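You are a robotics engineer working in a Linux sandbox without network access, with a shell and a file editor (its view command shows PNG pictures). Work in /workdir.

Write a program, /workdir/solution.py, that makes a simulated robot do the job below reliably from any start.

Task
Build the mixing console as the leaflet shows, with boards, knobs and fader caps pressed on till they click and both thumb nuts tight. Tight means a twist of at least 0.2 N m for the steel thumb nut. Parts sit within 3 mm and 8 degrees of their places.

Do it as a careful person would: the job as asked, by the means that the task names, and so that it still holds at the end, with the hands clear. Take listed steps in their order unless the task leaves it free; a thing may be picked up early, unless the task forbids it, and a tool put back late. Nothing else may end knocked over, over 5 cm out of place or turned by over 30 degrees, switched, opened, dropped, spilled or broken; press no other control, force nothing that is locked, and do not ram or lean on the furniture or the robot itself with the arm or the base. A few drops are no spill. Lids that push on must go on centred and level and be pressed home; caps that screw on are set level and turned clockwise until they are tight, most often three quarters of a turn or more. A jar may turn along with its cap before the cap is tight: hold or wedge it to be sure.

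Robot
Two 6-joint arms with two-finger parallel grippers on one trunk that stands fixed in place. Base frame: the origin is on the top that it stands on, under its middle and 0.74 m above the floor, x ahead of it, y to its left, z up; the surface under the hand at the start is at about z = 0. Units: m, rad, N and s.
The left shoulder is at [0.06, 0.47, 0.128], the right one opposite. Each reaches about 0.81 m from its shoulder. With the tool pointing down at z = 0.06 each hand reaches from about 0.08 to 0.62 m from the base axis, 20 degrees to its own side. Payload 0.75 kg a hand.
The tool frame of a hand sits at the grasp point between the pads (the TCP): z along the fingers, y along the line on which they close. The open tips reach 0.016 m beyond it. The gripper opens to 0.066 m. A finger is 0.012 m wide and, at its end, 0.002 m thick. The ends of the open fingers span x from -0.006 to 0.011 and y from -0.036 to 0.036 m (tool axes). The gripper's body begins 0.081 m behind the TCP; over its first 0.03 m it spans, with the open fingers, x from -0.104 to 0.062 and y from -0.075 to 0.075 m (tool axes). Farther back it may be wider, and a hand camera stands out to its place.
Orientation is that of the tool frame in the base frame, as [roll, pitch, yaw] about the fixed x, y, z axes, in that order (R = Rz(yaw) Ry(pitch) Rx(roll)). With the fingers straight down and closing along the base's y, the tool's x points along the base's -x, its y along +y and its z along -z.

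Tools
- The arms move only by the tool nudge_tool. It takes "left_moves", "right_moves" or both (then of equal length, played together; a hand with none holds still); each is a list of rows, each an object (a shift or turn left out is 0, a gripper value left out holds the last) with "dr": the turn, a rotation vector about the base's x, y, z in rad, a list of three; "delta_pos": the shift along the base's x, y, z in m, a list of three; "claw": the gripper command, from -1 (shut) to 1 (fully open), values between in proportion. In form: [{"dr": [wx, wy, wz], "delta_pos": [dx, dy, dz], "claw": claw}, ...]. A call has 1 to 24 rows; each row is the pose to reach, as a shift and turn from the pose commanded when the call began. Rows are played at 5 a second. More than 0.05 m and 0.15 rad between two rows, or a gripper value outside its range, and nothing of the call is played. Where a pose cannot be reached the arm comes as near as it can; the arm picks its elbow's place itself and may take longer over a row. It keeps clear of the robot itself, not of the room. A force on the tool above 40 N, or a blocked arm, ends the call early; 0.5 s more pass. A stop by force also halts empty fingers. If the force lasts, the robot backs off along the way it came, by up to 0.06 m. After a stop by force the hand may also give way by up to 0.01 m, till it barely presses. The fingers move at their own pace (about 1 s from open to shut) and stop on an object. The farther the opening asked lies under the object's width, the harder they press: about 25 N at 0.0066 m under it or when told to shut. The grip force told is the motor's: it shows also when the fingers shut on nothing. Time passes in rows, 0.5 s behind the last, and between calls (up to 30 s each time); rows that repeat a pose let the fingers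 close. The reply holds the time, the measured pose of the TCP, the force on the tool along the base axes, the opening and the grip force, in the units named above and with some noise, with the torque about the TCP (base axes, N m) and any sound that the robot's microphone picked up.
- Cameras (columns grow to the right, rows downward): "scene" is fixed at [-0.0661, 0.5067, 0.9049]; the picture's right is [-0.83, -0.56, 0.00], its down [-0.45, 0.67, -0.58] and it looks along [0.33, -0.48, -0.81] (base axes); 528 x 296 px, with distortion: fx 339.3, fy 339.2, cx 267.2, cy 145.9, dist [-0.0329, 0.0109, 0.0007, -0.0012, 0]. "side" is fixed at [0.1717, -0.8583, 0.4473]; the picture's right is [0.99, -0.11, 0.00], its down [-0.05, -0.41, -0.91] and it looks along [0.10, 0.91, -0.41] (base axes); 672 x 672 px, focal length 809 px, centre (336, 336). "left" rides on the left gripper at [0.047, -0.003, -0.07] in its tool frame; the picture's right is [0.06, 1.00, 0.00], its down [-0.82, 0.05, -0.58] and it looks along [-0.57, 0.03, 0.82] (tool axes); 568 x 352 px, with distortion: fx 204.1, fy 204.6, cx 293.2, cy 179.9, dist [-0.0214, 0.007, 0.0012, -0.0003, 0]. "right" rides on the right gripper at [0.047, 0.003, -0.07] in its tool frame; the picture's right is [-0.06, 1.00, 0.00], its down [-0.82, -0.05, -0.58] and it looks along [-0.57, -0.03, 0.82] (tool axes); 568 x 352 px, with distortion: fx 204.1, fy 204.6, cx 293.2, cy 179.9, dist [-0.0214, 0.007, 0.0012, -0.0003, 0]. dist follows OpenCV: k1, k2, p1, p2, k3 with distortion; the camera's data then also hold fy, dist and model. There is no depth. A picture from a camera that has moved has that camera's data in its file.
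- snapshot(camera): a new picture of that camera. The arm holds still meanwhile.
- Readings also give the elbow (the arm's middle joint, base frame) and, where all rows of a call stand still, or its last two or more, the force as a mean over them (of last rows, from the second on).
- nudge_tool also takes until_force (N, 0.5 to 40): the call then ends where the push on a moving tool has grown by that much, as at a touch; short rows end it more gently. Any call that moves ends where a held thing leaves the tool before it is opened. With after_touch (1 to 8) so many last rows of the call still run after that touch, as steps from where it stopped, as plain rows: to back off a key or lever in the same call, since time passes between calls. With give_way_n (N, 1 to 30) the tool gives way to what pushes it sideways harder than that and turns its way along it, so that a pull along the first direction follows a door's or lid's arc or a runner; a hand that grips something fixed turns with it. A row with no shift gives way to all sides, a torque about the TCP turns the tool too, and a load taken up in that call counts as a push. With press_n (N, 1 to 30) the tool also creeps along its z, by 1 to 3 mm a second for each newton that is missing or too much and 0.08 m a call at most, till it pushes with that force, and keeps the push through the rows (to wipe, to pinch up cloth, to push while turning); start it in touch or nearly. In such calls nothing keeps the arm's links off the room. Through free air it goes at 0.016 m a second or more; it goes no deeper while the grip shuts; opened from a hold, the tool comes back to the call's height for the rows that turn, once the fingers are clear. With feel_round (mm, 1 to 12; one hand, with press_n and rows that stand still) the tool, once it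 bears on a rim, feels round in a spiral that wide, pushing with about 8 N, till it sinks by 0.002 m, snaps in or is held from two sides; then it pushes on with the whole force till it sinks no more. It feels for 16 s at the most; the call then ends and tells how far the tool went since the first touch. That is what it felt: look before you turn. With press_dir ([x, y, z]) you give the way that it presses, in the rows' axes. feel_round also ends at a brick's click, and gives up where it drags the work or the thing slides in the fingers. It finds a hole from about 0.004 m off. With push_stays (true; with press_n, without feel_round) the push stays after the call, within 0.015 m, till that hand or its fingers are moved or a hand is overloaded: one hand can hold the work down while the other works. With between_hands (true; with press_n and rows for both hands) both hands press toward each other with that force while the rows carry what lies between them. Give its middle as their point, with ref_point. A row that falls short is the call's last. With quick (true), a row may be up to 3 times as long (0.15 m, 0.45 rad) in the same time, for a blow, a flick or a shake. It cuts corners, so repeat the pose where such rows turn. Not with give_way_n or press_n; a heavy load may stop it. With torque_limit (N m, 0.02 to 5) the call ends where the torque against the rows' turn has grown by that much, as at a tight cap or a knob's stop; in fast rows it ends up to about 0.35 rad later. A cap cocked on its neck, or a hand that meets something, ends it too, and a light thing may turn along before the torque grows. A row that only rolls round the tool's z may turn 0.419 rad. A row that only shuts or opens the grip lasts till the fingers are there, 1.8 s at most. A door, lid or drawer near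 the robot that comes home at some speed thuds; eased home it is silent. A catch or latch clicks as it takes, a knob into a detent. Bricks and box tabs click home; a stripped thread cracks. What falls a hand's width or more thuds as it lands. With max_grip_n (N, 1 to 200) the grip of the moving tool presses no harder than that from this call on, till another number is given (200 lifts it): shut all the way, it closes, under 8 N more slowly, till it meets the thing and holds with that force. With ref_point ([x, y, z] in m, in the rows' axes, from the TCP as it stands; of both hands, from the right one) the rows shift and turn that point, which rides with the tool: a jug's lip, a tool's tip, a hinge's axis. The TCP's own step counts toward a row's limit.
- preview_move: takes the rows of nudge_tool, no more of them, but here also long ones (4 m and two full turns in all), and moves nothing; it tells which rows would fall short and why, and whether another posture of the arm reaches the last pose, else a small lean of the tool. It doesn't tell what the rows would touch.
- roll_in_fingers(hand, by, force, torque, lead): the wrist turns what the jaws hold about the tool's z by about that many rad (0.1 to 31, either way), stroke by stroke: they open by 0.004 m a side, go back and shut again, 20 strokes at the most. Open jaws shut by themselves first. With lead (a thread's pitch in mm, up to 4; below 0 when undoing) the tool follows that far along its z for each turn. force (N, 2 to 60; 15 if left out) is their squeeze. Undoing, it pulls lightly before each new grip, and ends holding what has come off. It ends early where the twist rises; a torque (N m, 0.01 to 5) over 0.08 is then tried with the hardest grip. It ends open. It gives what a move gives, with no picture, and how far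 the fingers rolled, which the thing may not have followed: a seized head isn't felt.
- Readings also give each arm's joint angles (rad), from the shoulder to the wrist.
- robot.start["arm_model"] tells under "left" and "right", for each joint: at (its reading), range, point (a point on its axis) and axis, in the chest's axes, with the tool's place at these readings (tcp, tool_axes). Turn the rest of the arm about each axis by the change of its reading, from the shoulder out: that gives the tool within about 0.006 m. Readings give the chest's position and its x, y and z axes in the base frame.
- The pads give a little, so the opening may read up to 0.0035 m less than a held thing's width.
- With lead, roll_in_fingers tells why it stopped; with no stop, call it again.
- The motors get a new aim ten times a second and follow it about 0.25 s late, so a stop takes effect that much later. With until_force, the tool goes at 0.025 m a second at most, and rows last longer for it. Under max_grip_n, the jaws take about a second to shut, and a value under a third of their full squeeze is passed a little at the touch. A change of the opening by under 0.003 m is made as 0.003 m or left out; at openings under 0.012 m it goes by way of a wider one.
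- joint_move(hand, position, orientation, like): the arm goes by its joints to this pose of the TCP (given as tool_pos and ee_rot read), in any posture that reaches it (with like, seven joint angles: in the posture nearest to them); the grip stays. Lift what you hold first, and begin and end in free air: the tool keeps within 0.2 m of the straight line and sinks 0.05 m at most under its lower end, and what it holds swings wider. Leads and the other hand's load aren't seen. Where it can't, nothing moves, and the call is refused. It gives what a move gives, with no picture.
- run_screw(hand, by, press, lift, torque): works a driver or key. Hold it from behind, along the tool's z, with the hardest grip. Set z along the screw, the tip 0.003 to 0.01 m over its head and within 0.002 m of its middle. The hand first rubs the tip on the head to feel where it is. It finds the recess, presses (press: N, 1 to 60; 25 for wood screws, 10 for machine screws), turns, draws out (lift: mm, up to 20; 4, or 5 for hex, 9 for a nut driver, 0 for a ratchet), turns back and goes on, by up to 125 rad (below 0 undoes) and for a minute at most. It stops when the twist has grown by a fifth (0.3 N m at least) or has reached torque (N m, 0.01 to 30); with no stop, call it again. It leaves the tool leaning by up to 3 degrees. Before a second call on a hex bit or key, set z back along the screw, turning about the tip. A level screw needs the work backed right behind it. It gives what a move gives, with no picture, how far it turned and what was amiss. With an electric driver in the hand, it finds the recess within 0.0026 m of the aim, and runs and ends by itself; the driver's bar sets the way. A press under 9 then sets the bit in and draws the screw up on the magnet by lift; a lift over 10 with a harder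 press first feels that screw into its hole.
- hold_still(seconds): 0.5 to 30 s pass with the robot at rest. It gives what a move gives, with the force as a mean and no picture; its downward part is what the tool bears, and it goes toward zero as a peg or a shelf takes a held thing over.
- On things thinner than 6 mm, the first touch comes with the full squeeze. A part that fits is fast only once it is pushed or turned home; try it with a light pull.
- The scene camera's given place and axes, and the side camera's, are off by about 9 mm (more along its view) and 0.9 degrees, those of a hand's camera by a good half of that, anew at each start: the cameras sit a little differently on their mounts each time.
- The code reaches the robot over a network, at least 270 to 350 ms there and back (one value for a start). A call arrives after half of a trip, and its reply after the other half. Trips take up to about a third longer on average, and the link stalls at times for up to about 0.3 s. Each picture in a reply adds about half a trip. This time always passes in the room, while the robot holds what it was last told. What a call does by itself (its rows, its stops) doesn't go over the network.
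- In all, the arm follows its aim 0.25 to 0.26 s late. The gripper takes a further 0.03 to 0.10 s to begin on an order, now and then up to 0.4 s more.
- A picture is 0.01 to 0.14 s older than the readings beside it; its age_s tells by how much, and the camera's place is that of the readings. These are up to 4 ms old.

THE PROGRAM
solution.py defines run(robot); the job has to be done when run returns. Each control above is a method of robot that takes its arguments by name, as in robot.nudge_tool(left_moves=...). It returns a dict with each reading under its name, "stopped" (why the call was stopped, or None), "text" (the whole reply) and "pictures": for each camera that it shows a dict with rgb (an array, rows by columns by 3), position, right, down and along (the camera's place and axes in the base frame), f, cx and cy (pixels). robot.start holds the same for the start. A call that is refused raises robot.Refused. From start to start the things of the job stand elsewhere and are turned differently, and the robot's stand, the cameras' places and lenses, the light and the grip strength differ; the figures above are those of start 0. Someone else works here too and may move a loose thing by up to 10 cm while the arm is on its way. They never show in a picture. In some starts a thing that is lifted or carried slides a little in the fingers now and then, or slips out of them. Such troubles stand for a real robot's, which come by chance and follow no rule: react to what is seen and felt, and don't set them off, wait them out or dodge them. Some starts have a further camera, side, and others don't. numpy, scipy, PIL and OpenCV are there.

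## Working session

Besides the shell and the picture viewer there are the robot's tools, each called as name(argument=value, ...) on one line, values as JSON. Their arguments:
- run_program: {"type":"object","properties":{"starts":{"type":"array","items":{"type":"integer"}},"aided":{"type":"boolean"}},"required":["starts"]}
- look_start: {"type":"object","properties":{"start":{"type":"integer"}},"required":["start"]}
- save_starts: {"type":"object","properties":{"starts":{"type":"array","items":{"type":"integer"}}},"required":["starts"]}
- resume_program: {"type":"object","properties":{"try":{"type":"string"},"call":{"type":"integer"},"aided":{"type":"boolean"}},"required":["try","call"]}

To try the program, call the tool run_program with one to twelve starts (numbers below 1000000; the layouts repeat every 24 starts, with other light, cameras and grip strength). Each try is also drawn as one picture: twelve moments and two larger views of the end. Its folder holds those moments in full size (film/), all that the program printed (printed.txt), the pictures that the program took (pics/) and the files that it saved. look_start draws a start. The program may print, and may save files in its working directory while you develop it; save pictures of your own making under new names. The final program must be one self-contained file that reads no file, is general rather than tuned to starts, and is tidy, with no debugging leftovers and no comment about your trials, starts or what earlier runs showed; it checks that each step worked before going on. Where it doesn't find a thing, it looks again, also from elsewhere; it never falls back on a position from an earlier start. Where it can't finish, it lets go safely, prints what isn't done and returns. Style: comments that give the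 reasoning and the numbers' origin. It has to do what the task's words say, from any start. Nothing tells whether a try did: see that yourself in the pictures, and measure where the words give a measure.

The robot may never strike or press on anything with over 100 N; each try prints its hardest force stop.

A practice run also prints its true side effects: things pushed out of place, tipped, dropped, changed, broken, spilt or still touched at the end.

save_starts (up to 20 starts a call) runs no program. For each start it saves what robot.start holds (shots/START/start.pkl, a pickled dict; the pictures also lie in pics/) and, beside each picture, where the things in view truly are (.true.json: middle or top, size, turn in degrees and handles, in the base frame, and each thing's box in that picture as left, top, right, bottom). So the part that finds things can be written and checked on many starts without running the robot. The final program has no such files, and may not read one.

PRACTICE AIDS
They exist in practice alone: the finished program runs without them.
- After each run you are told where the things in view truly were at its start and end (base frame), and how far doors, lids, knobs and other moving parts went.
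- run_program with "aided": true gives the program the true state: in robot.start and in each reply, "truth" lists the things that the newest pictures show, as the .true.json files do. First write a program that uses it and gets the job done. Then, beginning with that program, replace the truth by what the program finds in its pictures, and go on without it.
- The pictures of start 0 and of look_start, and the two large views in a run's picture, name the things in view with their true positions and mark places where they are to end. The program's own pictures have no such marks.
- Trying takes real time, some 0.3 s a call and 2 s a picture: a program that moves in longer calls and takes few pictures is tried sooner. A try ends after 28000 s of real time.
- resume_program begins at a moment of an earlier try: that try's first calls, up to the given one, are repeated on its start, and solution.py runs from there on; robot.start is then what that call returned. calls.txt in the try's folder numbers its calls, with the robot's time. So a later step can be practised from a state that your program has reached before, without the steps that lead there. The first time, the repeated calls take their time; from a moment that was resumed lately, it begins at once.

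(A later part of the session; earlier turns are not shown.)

View /workdir/v/a.png

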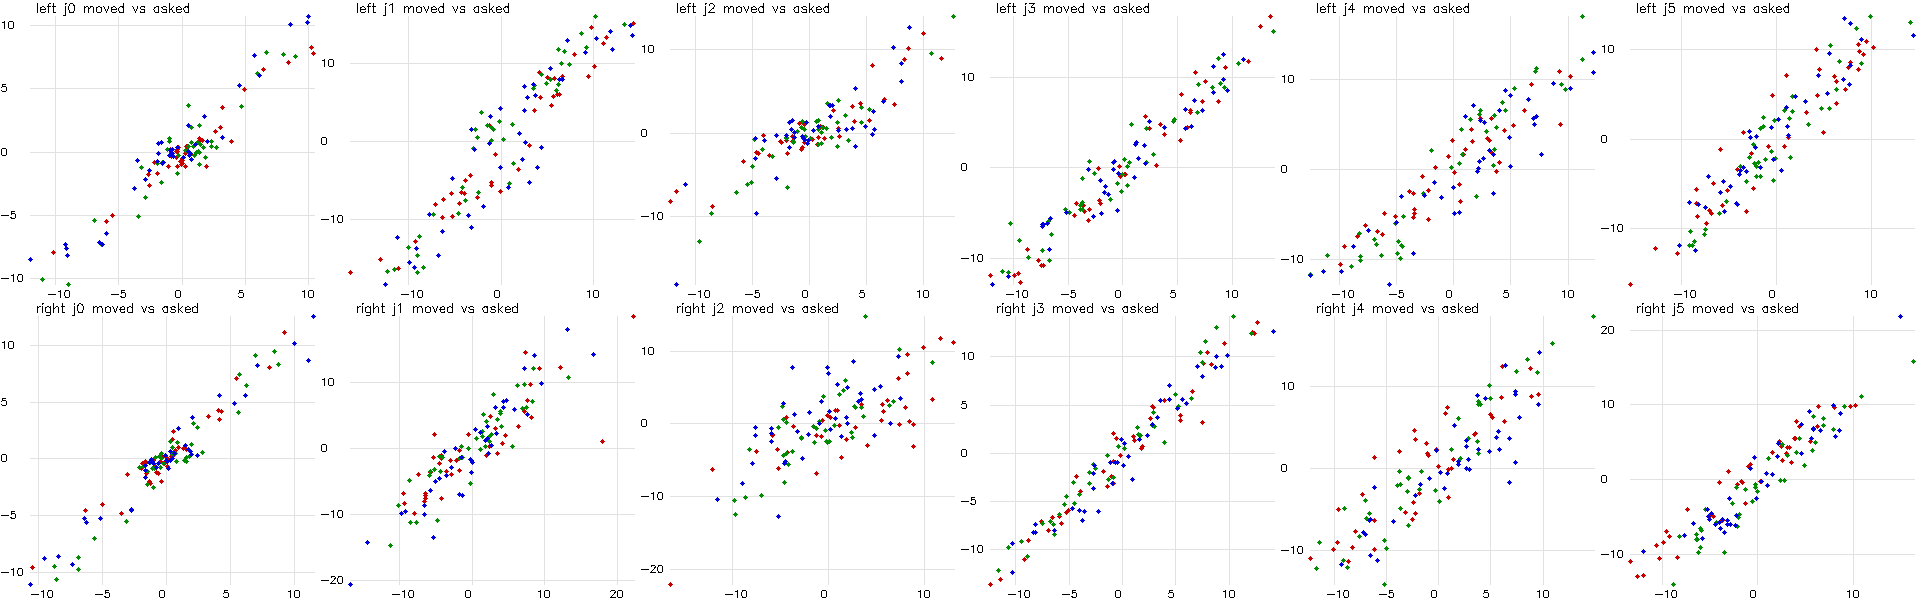

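```bash
cd /workdir; wc -l src/*.py dev/*.py; cat src/a_geom.py src/b_shape.py src/c_parts.py
```

```text
    89 src/a_geom.py
   108 src/b_shape.py
    80 src/c_parts.py
   215 src/d_view.py
    47 src/e_fingers.py
    38 src/f_arm.py
   123 src/g_belief.py
   185 src/h_motion.py
    97 src/i_sight.py
    29 dev/ba0.py
    44 dev/ba1.py
    42 dev/base0.py
    16 dev/crop.py
    46 dev/dbg.py
    19 dev/e1.py
    33 dev/e2.py
    26 dev/e3.py
    90 dev/e4.py
    46 dev/e5.py
   125 dev/e6.py
    39 dev/e7.py
    21 dev/err1.py
    28 dev/err2.py
    26 dev/fing0.py
    40 dev/fing1.py
    13 dev/fr2.py
    21 dev/fr3.py
    19 dev/fr4.py
     9 dev/fr5.py
    20 dev/fric0.py
    22 dev/fric1.py
    20 dev/kin0.py
    13 dev/lib.py
    25 dev/mock.py
    18 dev/mock0.py
    26 dev/mont.py
    10 dev/ov.py
    10 dev/ovc.py
    15 dev/plot.py
    63 dev/pmodels.py
    41 dev/rect0.py
  1997 total
import itertools

import cv2
import numpy as np
from scipy.spatial.transform import Rotation

MM = 1e-3
DEG = np.pi / 180
HANDS = ("left", "right")
UP = np.array([0.0, 0.0, 1.0])


# ---------------------------------------------------------------------------
# Poses. A pose is a 4x4 matrix; a small change of pose is a 6-vector: a
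# rotation vector, then a shift.
# ---------------------------------------------------------------------------

def turn(vector):
    return Rotation.from_rotvec(vector).as_matrix()


def turn_of(matrix):
    return Rotation.from_matrix(matrix).as_rotvec()


def pose(place=(0, 0, 0), axes=None, yaw=0.0):
    result = np.eye(4)
    result[:3, :3] = turn(UP * yaw) if axes is None else axes
    result[:3, 3] = place
    return result


def inverse(frame):
    return pose(-frame[:3, :3].T @ frame[:3, 3], frame[:3, :3].T)


def apply(frame, points):
    return np.asarray(points, float) @ frame[:3, :3].T + frame[:3, 3]


def twist(change):
    return pose(change[3:], turn(change[:3]))


def twist_of(frame):
    return np.r_[turn_of(frame[:3, :3]), frame[:3, 3]]


def adjoint(frame):
    """Takes a small change given in the frame's own axes to its parent's."""
    result = np.zeros((6, 6))
    result[:3, :3] = result[3:, 3:] = frame[:3, :3]
    result[3:, :3] = np.cross(frame[:3, 3], frame[:3, :3].T).T
    return result


def step_between(start, end):
    """The turn and shift, along the room's axes, that take one pose to another."""
    return np.r_[turn_of(end[:3, :3] @ start[:3, :3].T), end[:3, 3] - start[:3, 3]]


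def stepped(frame, step):
    return pose(frame[:3, 3] + step[3:], turn(step[:3]) @ frame[:3, :3])


def raised(frame, height):
    return pose(frame[:3, 3] + UP * height, frame[:3, :3])


def yaw_of(frame):
    return np.arctan2(frame[1, 0] - frame[0, 1], frame[0, 0] + frame[1, 1])


def tilt_of(frame):
    return np.arccos(np.clip(frame[2, 2], -1, 1))


def wrap(angle, period=2 * np.pi):
    return (angle + period / 2) % period - period / 2


def norm(vectors):
    return np.linalg.norm(vectors, axis=-1)


def spread(degrees, millimetres):
    """Covariance of a pose from its deviations (one number, or one for each axis)."""
    return np.diag(np.r_[np.ones(3) * degrees * DEG, np.ones(3) * millimetres * MM] ** 2)


# ---------------------------------------------------------------------------
# Shapes: upright boxes and cylinders with a colour for top and sides.
# ---------------------------------------------------------------------------

def box(x, y, width, depth, foot, top, colour, side=None, traced=True, is_round=False):
    """A solid in mm. One that isn't traced only hides what lies behind it."""
    if side is None:
        side = 0.5 * np.array(colour)  # the light comes from above
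    return ((x, y, (foot + top) / 2), (width / 2, depth / 2, (top - foot) / 2),
            is_round, colour, side, traced)


def cylinder(x, y, diameter, foot, top, colour, side=None, traced=True):
    return box(x, y, diameter, diameter, foot, top, colour, side, traced, True)


def patch(x, y, width, depth, level, colour, traced=True):
    """A print or a hole: a solid too thin to have sides."""
    return box(x, y, width, depth, level, level + 0.02, colour, colour, traced)


def disc(x, y, diameter, level, colour, traced=True):
    return cylinder(x, y, diameter, level, level + 0.02, colour, colour, traced)


class Shape:
    def __init__(self, solids, shiny=False):
        self.shiny = shiny  # bright in the open, but dark where it mirrors the hand
        middle, half, self.round, self.top, self.side, self.traced = (
            np.array(column) for column in zip(*solids))
        self.middle, self.half = middle * MM, half * MM
        self.low = (self.middle - self.half).min(axis=0)
        self.high = (self.middle + self.half).max(axis=0)
        self.centre = (self.low + self.high) / 2
        self.radius = norm(self.high - self.centre)
        self.corners = np.array(list(itertools.product(*zip(self.low, self.high))))
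        self.fixed_edges = self._join(
            edge for index in np.flatnonzero(self.traced) for edge in self._rims(index))

    @staticmethod
    def _join(edges):
        return [np.concatenate(column) for column in zip(*edges)]

    @staticmethod
    def _line(index, middle, along, half):
        """Points 1 mm apart, their directions, their solid, their number on the edge."""
        count = max(1, int(2 * half / MM) - 1)
        steps = np.arange(count) - (count - 1) / 2
        return (middle + np.outer(steps * MM, along), np.tile(along, (count, 1)),
                np.full(count, index), np.arange(count))

    def _rims(self, index):
        middle, half, axes = self.middle[index], self.half[index], np.eye(3)
        levels = (1, -1) if half[2] > 0.1 * MM else (1,)
        for level in levels:
            centre = middle + UP * level * half[2]
            if self.round[index]:
                count = int(2 * np.pi * half[0] / MM)
                angle = np.arange(count) * 2 * np.pi / count
                out = np.c_[np.cos(angle), np.sin(angle), np.zeros(count)]
                yield centre + out * half[0], np.cross(UP, out), np.full(count, index), np.arange(count)
                continue
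            for axis, sign in itertools.product((0, 1), (1, -1)):
                yield self._line(index, centre + sign * half * axes[1 - axis], axes[axis], half[axis])
        if not self.round[index] and half[2] > 2 * MM:
            for signs in itertools.product((1, -1), (1, -1), (0,)):
                yield self._line(index, middle + half * signs, UP, half[2])

    def edges(self, eye):
        """All edges, with the cylinders' outlines as they lie when seen from the eye."""
        edges = [self.fixed_edges]
        for index in np.flatnonzero(self.traced & self.round & (self.half[:, 2] > 2 * MM)):
            away, radius = (eye - self.middle[index])[:2], self.half[index, 0]
            if norm(away) > radius:
                for sign in (1, -1):
                    angle = np.arctan2(away[1], away[0]) + sign * np.arccos(radius / norm(away))
                    middle = self.middle[index] + radius * np.array([np.cos(angle), np.sin(angle), 0])
                    edges.append(self._line(index, middle, UP, self.half[index, 2]))
        return self._join(edges)

    def cast(self, eye, rays):
        """For each ray the multiple of it at which it meets the shape, and the colour there."""
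        depth, colour = np.full(len(rays), np.inf), np.zeros((len(rays), 3))
        rays = np.where(np.abs(rays) < 1e-9, 1e-9, rays)
        offset = self.middle - eye
        # Only a ray that meets a solid's bounding sphere gets the exact test.
        along = (rays / norm(rays)[:, None]) @ offset.T
        ray, solid = np.nonzero(along ** 2 > norm(offset) ** 2 - norm(self.half) ** 2)
        if not len(ray):
            return depth, colour
        way, offset, half = rays[ray], offset[solid], self.half[solid]
        enter, leave = offset / way - half / np.abs(way), offset / way + half / np.abs(way)
        wall_in, wall_out = enter[:, :2].max(axis=1), leave[:, :2].min(axis=1)
        flat = (way[:, :2] ** 2).sum(axis=1)
        nearest = (way[:, :2] * offset[:, :2]).sum(axis=1) / flat
        chord = nearest ** 2 - ((offset[:, :2] ** 2).sum(axis=1) - half[:, 0] ** 2) / flat
        chord = np.sign(chord) * np.sqrt(np.abs(chord))
        wall_in = np.where(self.round[solid], nearest - chord, wall_in)
        wall_out = np.where(self.round[solid], nearest + chord, wall_out)
        first = np.maximum(wall_in, enter[:, 2])
        hits = np.flatnonzero((first <= np.minimum(wall_out, leave[:, 2])) & (first > 0))
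        hits = hits[np.argsort(-first[hits])]  # the nearest hit is written last
        on_top = (enter[hits, 2] >= wall_in[hits]) & (way[hits, 2] < 0)
        depth[ray[hits]] = first[hits]
        colour[ray[hits]] = np.where(on_top[:, None], self.top[solid[hits]], self.side[solid[hits]])
        return depth, colour



# ---------------------------------------------------------------------------
# The kit, measured from close pictures (mm). Each part has its origin under
# its middle, x to the right and y towards the back of the finished console.
# ---------------------------------------------------------------------------

COLOURS = {"red": (195, 55, 50), "yellow": (225, 185, 45), "green": (45, 135, 65), "blue": (50, 90, 185)}
LANES = dict(zip(COLOURS, (-60, -20, 20, 60)))  # the leaflet's order, from the left
STUDS = ((100, -58), (-100, 58))
HANDLES = ((103, 28), (-103, -28))
BLACK, WHITE, STEEL, SLATE = (35, 35, 35), (235, 235, 230), (190, 190, 190), (75, 75, 82)
FLOOR, BOARD_LEVEL, PLATE_LEVEL = 6, 12, 28  # the heights in the case at which parts rest
PIN_TOP, LEVER_TOP, SHAFT_TOP, STUD_TOP = 21, 30, 32, 48
BOARD_Y, METER_Y = -18, 58  # in the case
LEVER_Y, SHAFT_Y = -22, 32  # on a board


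def case_shape():
    solids = [box(0, 0, 244, 163, 0, FLOOR, SLATE, traced=False)]
    for name, x in LANES.items():
        solids += [patch(x, BOARD_Y, 26.3, 72.3, 6.3, COLOURS[name]), box(x, -1, 19.7, 5.9, 6.3, 11.5, (55, 55, 55))]
        for y in (BOARD_Y - 48, BOARD_Y + 48):
            solids += [cylinder(x + side, y, 8, FLOOR, BOARD_LEVEL, (200, 160, 65), (60, 45, 20)) for side in (11, -11)]
            solids.append(cylinder(x - 11, y, 4, BOARD_LEVEL, PIN_TOP, (90, 80, 70), (70, 55, 40), False))
    frame = dict(foot=FLOOR, top=11.7, colour=(55, 55, 55), side=(20, 20, 20))
    for side, stud in zip((1, -1), STUDS):
        solids += [box(side * 126.9, 0, 11.4, 167.2, 0, 30.2, (120, 85, 70), (50, 35, 25)),
                   box(0, side * 81, 242, 2.9, 0, PLATE_LEVEL, SLATE),
                   cylinder(*stud, 6, PLATE_LEVEL, STUD_TOP - 1, STEEL, (150, 145, 135), False),
                   cylinder(*stud, 13, FLOOR, PLATE_LEVEL, (170, 165, 155), (55, 55, 52)),
                   box(side * 26.1, METER_Y, 2.9, 37, **frame)]
        solids += [box(side * 15, METER_Y + y, 21, 2.9, **frame) for y in (17, -17)]
    solids.append(cylinder(-99, -50, 33, FLOOR, 22, (175, 100, 50), (70, 35, 15), False))
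    solids += [cylinder(99, y, 13.6, FLOOR, 24.6, (55, 60, 115), (20, 20, 50)) for y in (35, 56)]
    return Shape(solids)


def plate_shape():
    hole = (75, 90, 82)
    solids = [box(0, 0, 240.2, 165.2, 0, 2, (215, 210, 190)), patch(0, METER_Y, 41.9, 23.9, 2, hole)]
    for name, x in LANES.items():
        solids += [patch(x, -31, 5, 53.8, 2, hole), disc(x, BOARD_Y + SHAFT_Y, 8.8, 2, hole),
                   patch(x, -71, 23.9, 7.9, 2, COLOURS[name])]
    for stud, (x, y) in zip(STUDS, HANDLES):
        # The polished handles mirror what is round them, so their edges aren't used.
        solids += [disc(*stud, 7, 2, hole), box(x, y, 10.5, 64, 16.5, 27, STEEL, (140, 138, 128), False)]
        solids += [box(x, y + end, 8, 8, 2, 16.5, STEEL, (140, 138, 128), False) for end in (27, -27)]
    return Shape(solids)


def board_shape(colour):
    return Shape([box(0, 0, 34, 108, 0, 1.6, colour),
                  disc(-11, 48, 4.8, 1.6, (95, 115, 100)), disc(-11, -48, 4.8, 1.6, (95, 115, 100)),
                  box(0, -13, 12, 58, 1.6, 12.6, (215, 215, 215), 0.6 * np.array(colour) + 20),
                  patch(0, -13, 2, 50, 12.6, BLACK),
                  box(0, LEVER_Y, 1.7, 8, 12.6, LEVER_TOP - 0.7, STEEL, (110, 108, 90)),
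                  box(0, SHAFT_Y, 13.7, 13.7, 1.6, 12.4, (45, 80, 65)),
                  cylinder(0, SHAFT_Y, 6, 12.4, SHAFT_TOP, STEEL, (150, 150, 145), False),
                  box(4, 46, 9.8, 5.8, 1.6, 3.6, (50, 50, 50))])


def meter_shape():
    return Shape([box(0, 0, 48, 29.8, 0, 21.1, (50, 48, 48)), patch(0, 2.3, 42.9, 20.2, 21.1, (240, 230, 185)),
                  patch(11, 5, 8, 3, 21.12, COLOURS["red"], False)])


def cap_shape(colour):
    return Shape([box(0, 0, 13.8, 21.9, 0, 12.5, colour, 0.62 * np.array(colour) - 12),
                  patch(0, 0, 12.3, 1.8, 12.5, WHITE)])


def knob_shape():
    return Shape([cylinder(0, 0, 18, 0, 14.8, BLACK, (28, 28, 28)), cylinder(0, 0, 16.4, 14.8, 17, BLACK, BLACK),
                  disc(0, 0, 12.8, 17, (175, 175, 175))])


def nut_shape():
    return Shape([cylinder(0, 0, 24.2, 4, 14, (205, 203, 200), (80, 90, 82)),
                  cylinder(0, 0, 16, 0, 4, STEEL, (50, 60, 50), False), disc(0, 0, 6.2, 14, BLACK)], shiny=True)
```

```bash
cd /workdir; cat src/d_view.py src/e_fingers.py src/f_arm.py
```

```text
# ---------------------------------------------------------------------------
# Fitting a shape's edges to a picture.
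# ---------------------------------------------------------------------------

# Brightness and two colour differences. Colour counts more, since shadows
# change little but the brightness.
OPPONENT = np.array([[0.33, 0.34, 0.33], [0.8, -0.8, 0.0], [0.45, 0.45, -0.9]], np.float32)


class View:
    """One picture with its lens. Points are given in the camera's frame."""

    def __init__(self, picture):
        self.rgb = np.asarray(picture["rgb"], np.uint8)
        self.size = np.array(self.rgb.shape[1::-1])
        self.focal = np.array([picture["f"], picture.get("fy", picture["f"])])
        self.centre = np.array([picture["cx"], picture["cy"]]) - 0.5  # counted from a pixel's middle
        self.dist = np.array(picture.get("dist", np.zeros(5)), float)
        self.smooth = cv2.GaussianBlur(self.rgb.astype(np.float32), (0, 0), 0.7)
        self.open = np.ones(self.rgb.shape[:2], np.uint8)  # 0 where the fingers are

    def project(self, points):
        depth = np.maximum(points[..., 2], 1e-3)
        x, y = np.clip(points[..., 0] / depth, -3, 3), np.clip(points[..., 1] / depth, -3, 3)
        k1, k2, p1, p2, k3 = self.dist
        r2 = x * x + y * y
        gain = 1 + r2 * (k1 + r2 * (k2 + r2 * k3))
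        bent = np.stack([x * gain + 2 * p1 * x * y + p2 * (r2 + 2 * x * x),
                         y * gain + 2 * p2 * x * y + p1 * (r2 + 2 * y * y)], axis=-1)
        return bent * self.focal + self.centre

    def rays(self, pixels):
        flat = (np.asarray(pixels, float).reshape(-1, 1, 2) - self.centre) / self.focal
        flat = cv2.undistortPoints(flat, np.eye(3), self.dist).reshape(-1, 2)
        return np.c_[flat, np.ones(len(flat))]

    def shows(self, pixels):
        inside = ((pixels > 2) & (pixels < self.size - 3)).all(axis=-1)
        index = np.clip(np.rint(pixels), 0, self.size - 1).astype(int)
        return inside & (self.open[index[..., 1], index[..., 0]] > 0)

    def colours(self, pixels):
        """Colours at a two-dimensional array of pixel positions."""
        return cv2.remap(self.smooth, pixels.astype(np.float32), None, cv2.INTER_LINEAR,
                         borderMode=cv2.BORDER_REPLICATE)


def cast_all(bodies, rays, background):
    """Casts rays from the camera at (shape, pose in the camera's frame) pairs."""
    depth, colour = np.full(len(rays), np.inf), np.tile(np.asarray(background, float), (len(rays), 1))
    for shape, frame in bodies:
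        near, tint = shape.cast(inverse(frame)[:3, 3], rays @ frame[:3, :3])
        closer = near < depth
        depth[closer], colour[closer] = near[closer], tint[closer]
    return depth, colour


class Trace:
    """Edge points of a body that a view should show, and the colours on their two sides."""

    def __init__(self, points, along, before, after, shiny=False):
        self.points, self.along, self.shiny = points, along, shiny
        self.step, self.brightness = (after - before) @ OPPONENT.T, (after + before).mean(axis=1) / 2
        self.contrast = np.full(len(points), 50.0) if shiny else norm(self.step)

    def __len__(self):
        return len(self.points)

    def locate(self, view, frame):
        """The points' pixels, and unit vectors across the edges."""
        pixels = view.project(apply(frame, self.points))
        step = view.project(apply(frame, self.points + 0.1 * MM * self.along)) - pixels
        return pixels, np.c_[-step[:, 1], step[:, 0]] / np.maximum(norm(step), 1e-9)[:, None]

    def slopes(self, view, frame, pixels, across):
        """How far each edge moves across itself (pixels) with a change of the body's pose."""
        moved = view.project(apply(frame, self.points[None] + 1e-5 * np.eye(3)[:, None]))
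        shift = ((moved - pixels) * across).sum(axis=2).T / 1e-5
        return np.c_[np.cross(self.points, shift), shift]


def trace(view, shape, frame, others, background, gap=3.0):
    """Picks the visible edges with some contrast, a point about every gap pixels."""
    points, along, solid, number = shape.edges(inverse(frame)[:3, 3])
    seen = apply(frame, points)
    pixels = view.project(seen)
    step = view.project(apply(frame, points + MM * along)) - pixels
    stride = np.maximum(1, np.rint(gap / np.maximum(norm(step), 0.01))).astype(int)
    keep = np.flatnonzero((number % stride == stride // 2) & (seen[:, 2] > 0.02) & view.shows(pixels))
    bodies = [(shape, frame)] + list(others)
    if len(keep):
        depth, _ = cast_all(bodies, seen[keep], background)
        keep = keep[(1 - depth) * norm(seen[keep]) < 0.4 * MM]
    if not len(keep):
        return Trace(*np.zeros((4, 0, 3)))
    across = np.c_[-step[keep, 1], step[keep, 0]] / np.maximum(norm(step[keep]), 1e-9)[:, None]
    # A face narrower than the blur has no edge of its own, so each side has to
    # keep its colour for two pixels.
    beside = pixels[keep] + np.array([-2.0, -0.6, 0.6, 2.0])[:, None, None] * across
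    colour = cast_all(bodies, view.rays(beside), background)[1].reshape(4, -1, 3)
    change = norm(np.diff(colour, axis=0) @ OPPONENT.T)
    clear = (change[1] > 25) & (np.maximum(change[0], change[2]) < 0.6 * change[1])
    result = Trace(points[keep][clear], along[keep][clear], colour[1][clear], colour[2][clear], shape.shiny)
    result.solid = solid[keep][clear]  #DEV
    return result


def edge_candidates(view, edges, pixels, across, reach):
    """Searches across each edge for steps of the expected colours.

    Returns up to three offsets (pixels) for each point, and their worth from 0 to 1.
    """
    offsets = np.arange(-reach - 2, reach + 2.25, 0.5)
    line = pixels[:, None] + offsets[None, :, None] * across[:, None]
    profile = view.colours(line) @ OPPONENT.T
    slope, contrast = profile[:, 4:] - profile[:, :-4], edges.contrast[:, None]
    match = norm(slope) if edges.shiny else (slope * edges.step[:, None]).sum(axis=2) / contrast
    low, mid, high = match[:, :-2], match[:, 1:-1], match[:, 2:]
    # In a shadow both sides are darker, and so the step is smaller.
    light = (profile[:, 3:-3, 0] + 10) / (edges.brightness[:, None] + 10)
    strength = np.clip(mid / (0.4 * contrast * np.clip(light, 0.5, 1.2)), 0, 1)
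    likeness = np.clip(mid / (norm(slope[:, 1:-1]) + 1e-6), 0, 1)
    worth = (strength * likeness) ** 2 * ((mid > low) & (mid >= high) & (mid > 4))
    worth = worth * view.shows(line[:, 3:-3])
    best = np.argsort(-worth, axis=1)[:, :3]
    low, mid, high, worth = (np.take_along_axis(a, best, axis=1) for a in (low, mid, high, worth))
    fraction = np.clip(0.5 * (high - low) / np.maximum(2 * mid - low - high, 1e-6), -0.5, 0.5)
    return offsets[3:-3][best] + 0.5 * fraction, worth


EDGE_NOISE = 1.0  # pixels; more than one point's scatter, as neighbours err together


class Fit:
    """A body's pose in the camera's frame, and how well the picture bears it out."""

    def __init__(self, frame, information=None, pull=None, share=0.0, count=0):
        self.frame = frame
        self.information, self.pull = information, pull  # the edges' normal equations there
        self.share, self.count = share, count  # share of the count of edge points that match
        self.inexact = spread(0.08, 0.12)  # what all edges may have wrong together

    def evidence(self, prior, covariance):
        """How well a prior explains the edges, as the logarithm of a likelihood."""
        covariance = covariance + self.inexact
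        pull = self.pull - self.information @ twist_of(inverse(self.frame) @ prior)
        narrowing = np.eye(6) + self.information @ covariance
        return (pull @ covariance @ np.linalg.solve(narrowing, pull) - np.linalg.slogdet(narrowing)[1]) / 2


def fit_edges(view, make_trace, start, prior, covariance, reaches=(6, 3)):
    """Moves a body from start till its edges lie on the picture's.

    Each point may belong to any step near it or to none; the tolerance shrinks
    as the pose settles. The prior holds what the picture can't tell.
    """
    frame, stiffness = start, np.linalg.inv(covariance)
    for reach in reaches:
        edges = make_trace(frame)
        if len(edges) < 6:
            return Fit(frame)
        pixels, across = edges.locate(view, frame)
        slopes = edges.slopes(view, frame, pixels, across)
        offsets, worth = edge_candidates(view, edges, pixels, across, reach)
        back = stiffness @ twist_of(inverse(frame) @ prior)
        change = np.zeros(6)
        for tolerance in np.geomspace(0.6 * reach, max(0.45, 0.12 * reach), 7):
            miss = offsets - (slopes @ change)[:, None]
            belief = worth * np.exp(-0.5 * (miss / tolerance) ** 2)
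            belief /= belief.sum(axis=1, keepdims=True) + 0.15
            noise = max(EDGE_NOISE, tolerance) ** 2
            information = (slopes.T * belief.sum(axis=1)) @ slopes / noise
            pull = slopes.T @ (belief * offsets).sum(axis=1) / noise
            change = np.linalg.solve(information + stiffness, pull + back)
        frame = frame @ twist(change)
    matched = ((np.abs(miss) < 1.0) & (worth > 0.12)).any(axis=1)
    result = Fit(frame, information, pull - information @ change, matched.mean(), len(edges))
    result.dev = dict(edges=edges, w=belief.sum(1), miss=(belief * (offsets - (slopes @ change)[:, None])).sum(1) / (belief.sum(1) + 1e-9), slopes=slopes, matched=matched)  #DEV
    return result


def best_guess(view, edges, frame, changes, width):
    """Of many changes of a pose, the one with the right colours width pixels beside its edges."""
    pick = np.unique(np.linspace(0, len(edges) - 1, 70).astype(int))
    turns = frame[:3, :3] @ turn(changes[:, :3])
    seen = edges.points[pick] @ turns.transpose(0, 2, 1) + apply(frame, changes[:, 3:])[:, None]
    pixels = view.project(seen.astype(np.float32))
    across = edges.locate(view, frame)[1][pick] * width
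    step = (view.colours(pixels + across) - view.colours(pixels - across)) @ OPPONENT.T
    contrast = edges.contrast[pick]
    match = norm(step) if edges.shiny else np.maximum((step * edges.step[pick]).sum(axis=2) / contrast, 0)
    score = np.minimum(match / (0.35 * contrast), 1) * (match / (norm(step) + 1e-6)) ** 2
    return frame @ twist(changes[np.argmax((score * view.shows(pixels)).sum(axis=1))])


GUESSES = np.vstack([np.zeros(6), np.random.default_rng(0).normal(size=(899, 6))])


def search(view, make_trace, frame, covariance):
    """Tries poses all over what the covariance allows, then closer round the best one."""
    scales, axes = np.linalg.eigh(covariance)
    root = axes * np.sqrt(np.maximum(scales, 0))
    for _ in range(4):
        edges = make_trace(frame)
        if len(edges) < 6:
            break
        doubt = np.percentile(norm(edges.slopes(view, frame, *edges.locate(view, frame)) @ root), 75)
        if doubt < 1.8:
            break
        guesses = GUESSES[:int(np.clip(15 * doubt ** 2, 100, len(GUESSES)))]
        frame = best_guess(view, edges, frame, 1.3 * guesses @ root.T, np.clip(0.45 * doubt, 1.5, 7))
        root = root * 0.4
    return frame


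# ---------------------------------------------------------------------------
# The fingers as their own camera sees them. They tell how the camera sits on
# its mount, and they hide part of each picture.
# ---------------------------------------------------------------------------

# Straight outline edges of the finger on the tool's +y side (mm, tool axes, y
# from its pad), triangulated from pictures at several openings: along the
# back, across the tip, and along the far side of the pad.
FINGER_EDGES = np.array([[[18.96, 25.15, -35.97], [8.27, 1.75, 17.23]],
                         [[5.32, -0.08, 17.32], [-3.97, -0.07, 15.68]],
                         [[-2.07, 0.08, 14.89], [-28.24, 7.5, -56.78]]])
# The stretch of each edge that is clear of corners and of the finger's root.
FINGER_STRETCHES = (np.linspace(0.35, 0.95, 24), np.linspace(0.2, 0.8, 8), np.linspace(0.05, 0.9, 30))
# The rounded root of the finger, which stands out towards the camera.
FINGER_ROOT = np.array([[22.8, 5.6, -44.7], [23.2, 25.6, -43.4], [24.3, 26.4, -49.3], [23.0, 45.0, -56.4],
                        [14.6, 45.0, -65.8], [14.6, 28.0, -65.8], [11.1, 7.0, -65.9]])


def on_finger(points, side, opening):
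    return (points * MM + [0, opening / 2, 0]) * [1, side, 1]


def finger_trace(view, tool, opening):
    """The fingers' edges in the tool's frame; tool is that frame in the camera's."""
    points, along = [], []
    for side in (1, -1):
        for (start, end), stretch in zip(on_finger(FINGER_EDGES, side, opening), FINGER_STRETCHES):
            points.append(start + np.outer(stretch, end - start))
            along.append(np.tile(side * (end - start) / norm(end - start), (len(stretch), 1)))
    points, along = np.concatenate(points), np.concatenate(along)
    keep = view.shows(view.project(apply(tool, points)))
    dark, behind = np.full((keep.sum(), 3), 35.0), np.full((keep.sum(), 3), 125.0)
    result = Trace(points[keep], along[keep], dark, behind)
    result.keep = keep  #DEV
    return result


def hide_fingers(view, tool, opening):
    for side in (1, -1):
        edges = view.project(apply(tool, on_finger(FINGER_EDGES.reshape(-1, 3), side, opening)))
        root = view.project(apply(tool, on_finger(FINGER_ROOT, side, opening)))
        for corners in (np.vstack([edges, root[-2:]]), root):
            hull = cv2.convexHull(np.rint(corners).astype(np.int32))
            cv2.fillConvexPoly(view.open, hull, 0)
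            cv2.polylines(view.open, [hull], True, 0, 5)



# ---------------------------------------------------------------------------
# The arm's geometry, from its arm_model with all joints at zero: it then
# points straight up. Joints: waist, shoulder, elbow, forearm, wrist, roll.
# ---------------------------------------------------------------------------

UPPER_ARM = np.array([0.0595, 0.0, 0.3])
FOREARM, WRIST_TO_TOOL = 0.3, 0.2
JOINT_AXES = np.eye(3)[[2, 1, 1, 2, 1, 2]]
JOINT_LINKS = np.array([[0, 0, 0], UPPER_ARM, [0, 0, 0], UP * FOREARM, [0, 0, 0], UP * WRIST_TO_TOOL])
JOINT_LOW = np.array([-3.054, -1.815, 0.035, -3.054, -1.833, -3.054])
JOINT_HIGH = np.array([3.054, 1.222, 3.107, 3.054, 2.199, 3.054])


def forward(angles):
    """The tool's pose from the shoulder, and how each joint moves it (a column each, in the tool's axes)."""
    frame, screws = np.eye(4), []
    for axis, link, turned in zip(JOINT_AXES, JOINT_LINKS, turn(JOINT_AXES * np.c_[angles])):
        way = frame[:3, :3] @ axis
        screws.append(np.r_[way, np.cross(frame[:3, 3], way)])
        frame = frame @ pose(turned @ link, turned)
    return frame, adjoint(inverse(frame)) @ np.array(screws).T


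def backward(tool):
    """Joint angles for a tool pose (elbow up, wrist bent down), or None if it is too far."""
    wrist = apply(tool, -UP * WRIST_TO_TOOL)
    span, upper = norm(wrist), norm(UPPER_ARM)
    if not 0.12 < span < upper + FOREARM:
        return None
    slope = np.arctan2(norm(wrist[:2]), wrist[2])
    first = slope - np.arccos((span ** 2 + upper ** 2 - FOREARM ** 2) / (2 * span * upper))
    second = slope + np.arccos((span ** 2 + FOREARM ** 2 - upper ** 2) / (2 * span * FOREARM))
    waist, lift = np.arctan2(wrist[1], wrist[0]), first - np.arctan2(UPPER_ARM[0], UPPER_ARM[2])
    rest = (turn(UP * waist) @ turn([0, second, 0])).T @ tool[:3, :3]
    return np.array([waist, lift, second - lift, np.arctan2(rest[1, 2], rest[0, 2]),
                     np.arccos(np.clip(rest[2, 2], -1, 1)), np.arctan2(rest[2, 1], -rest[2, 0])])
```

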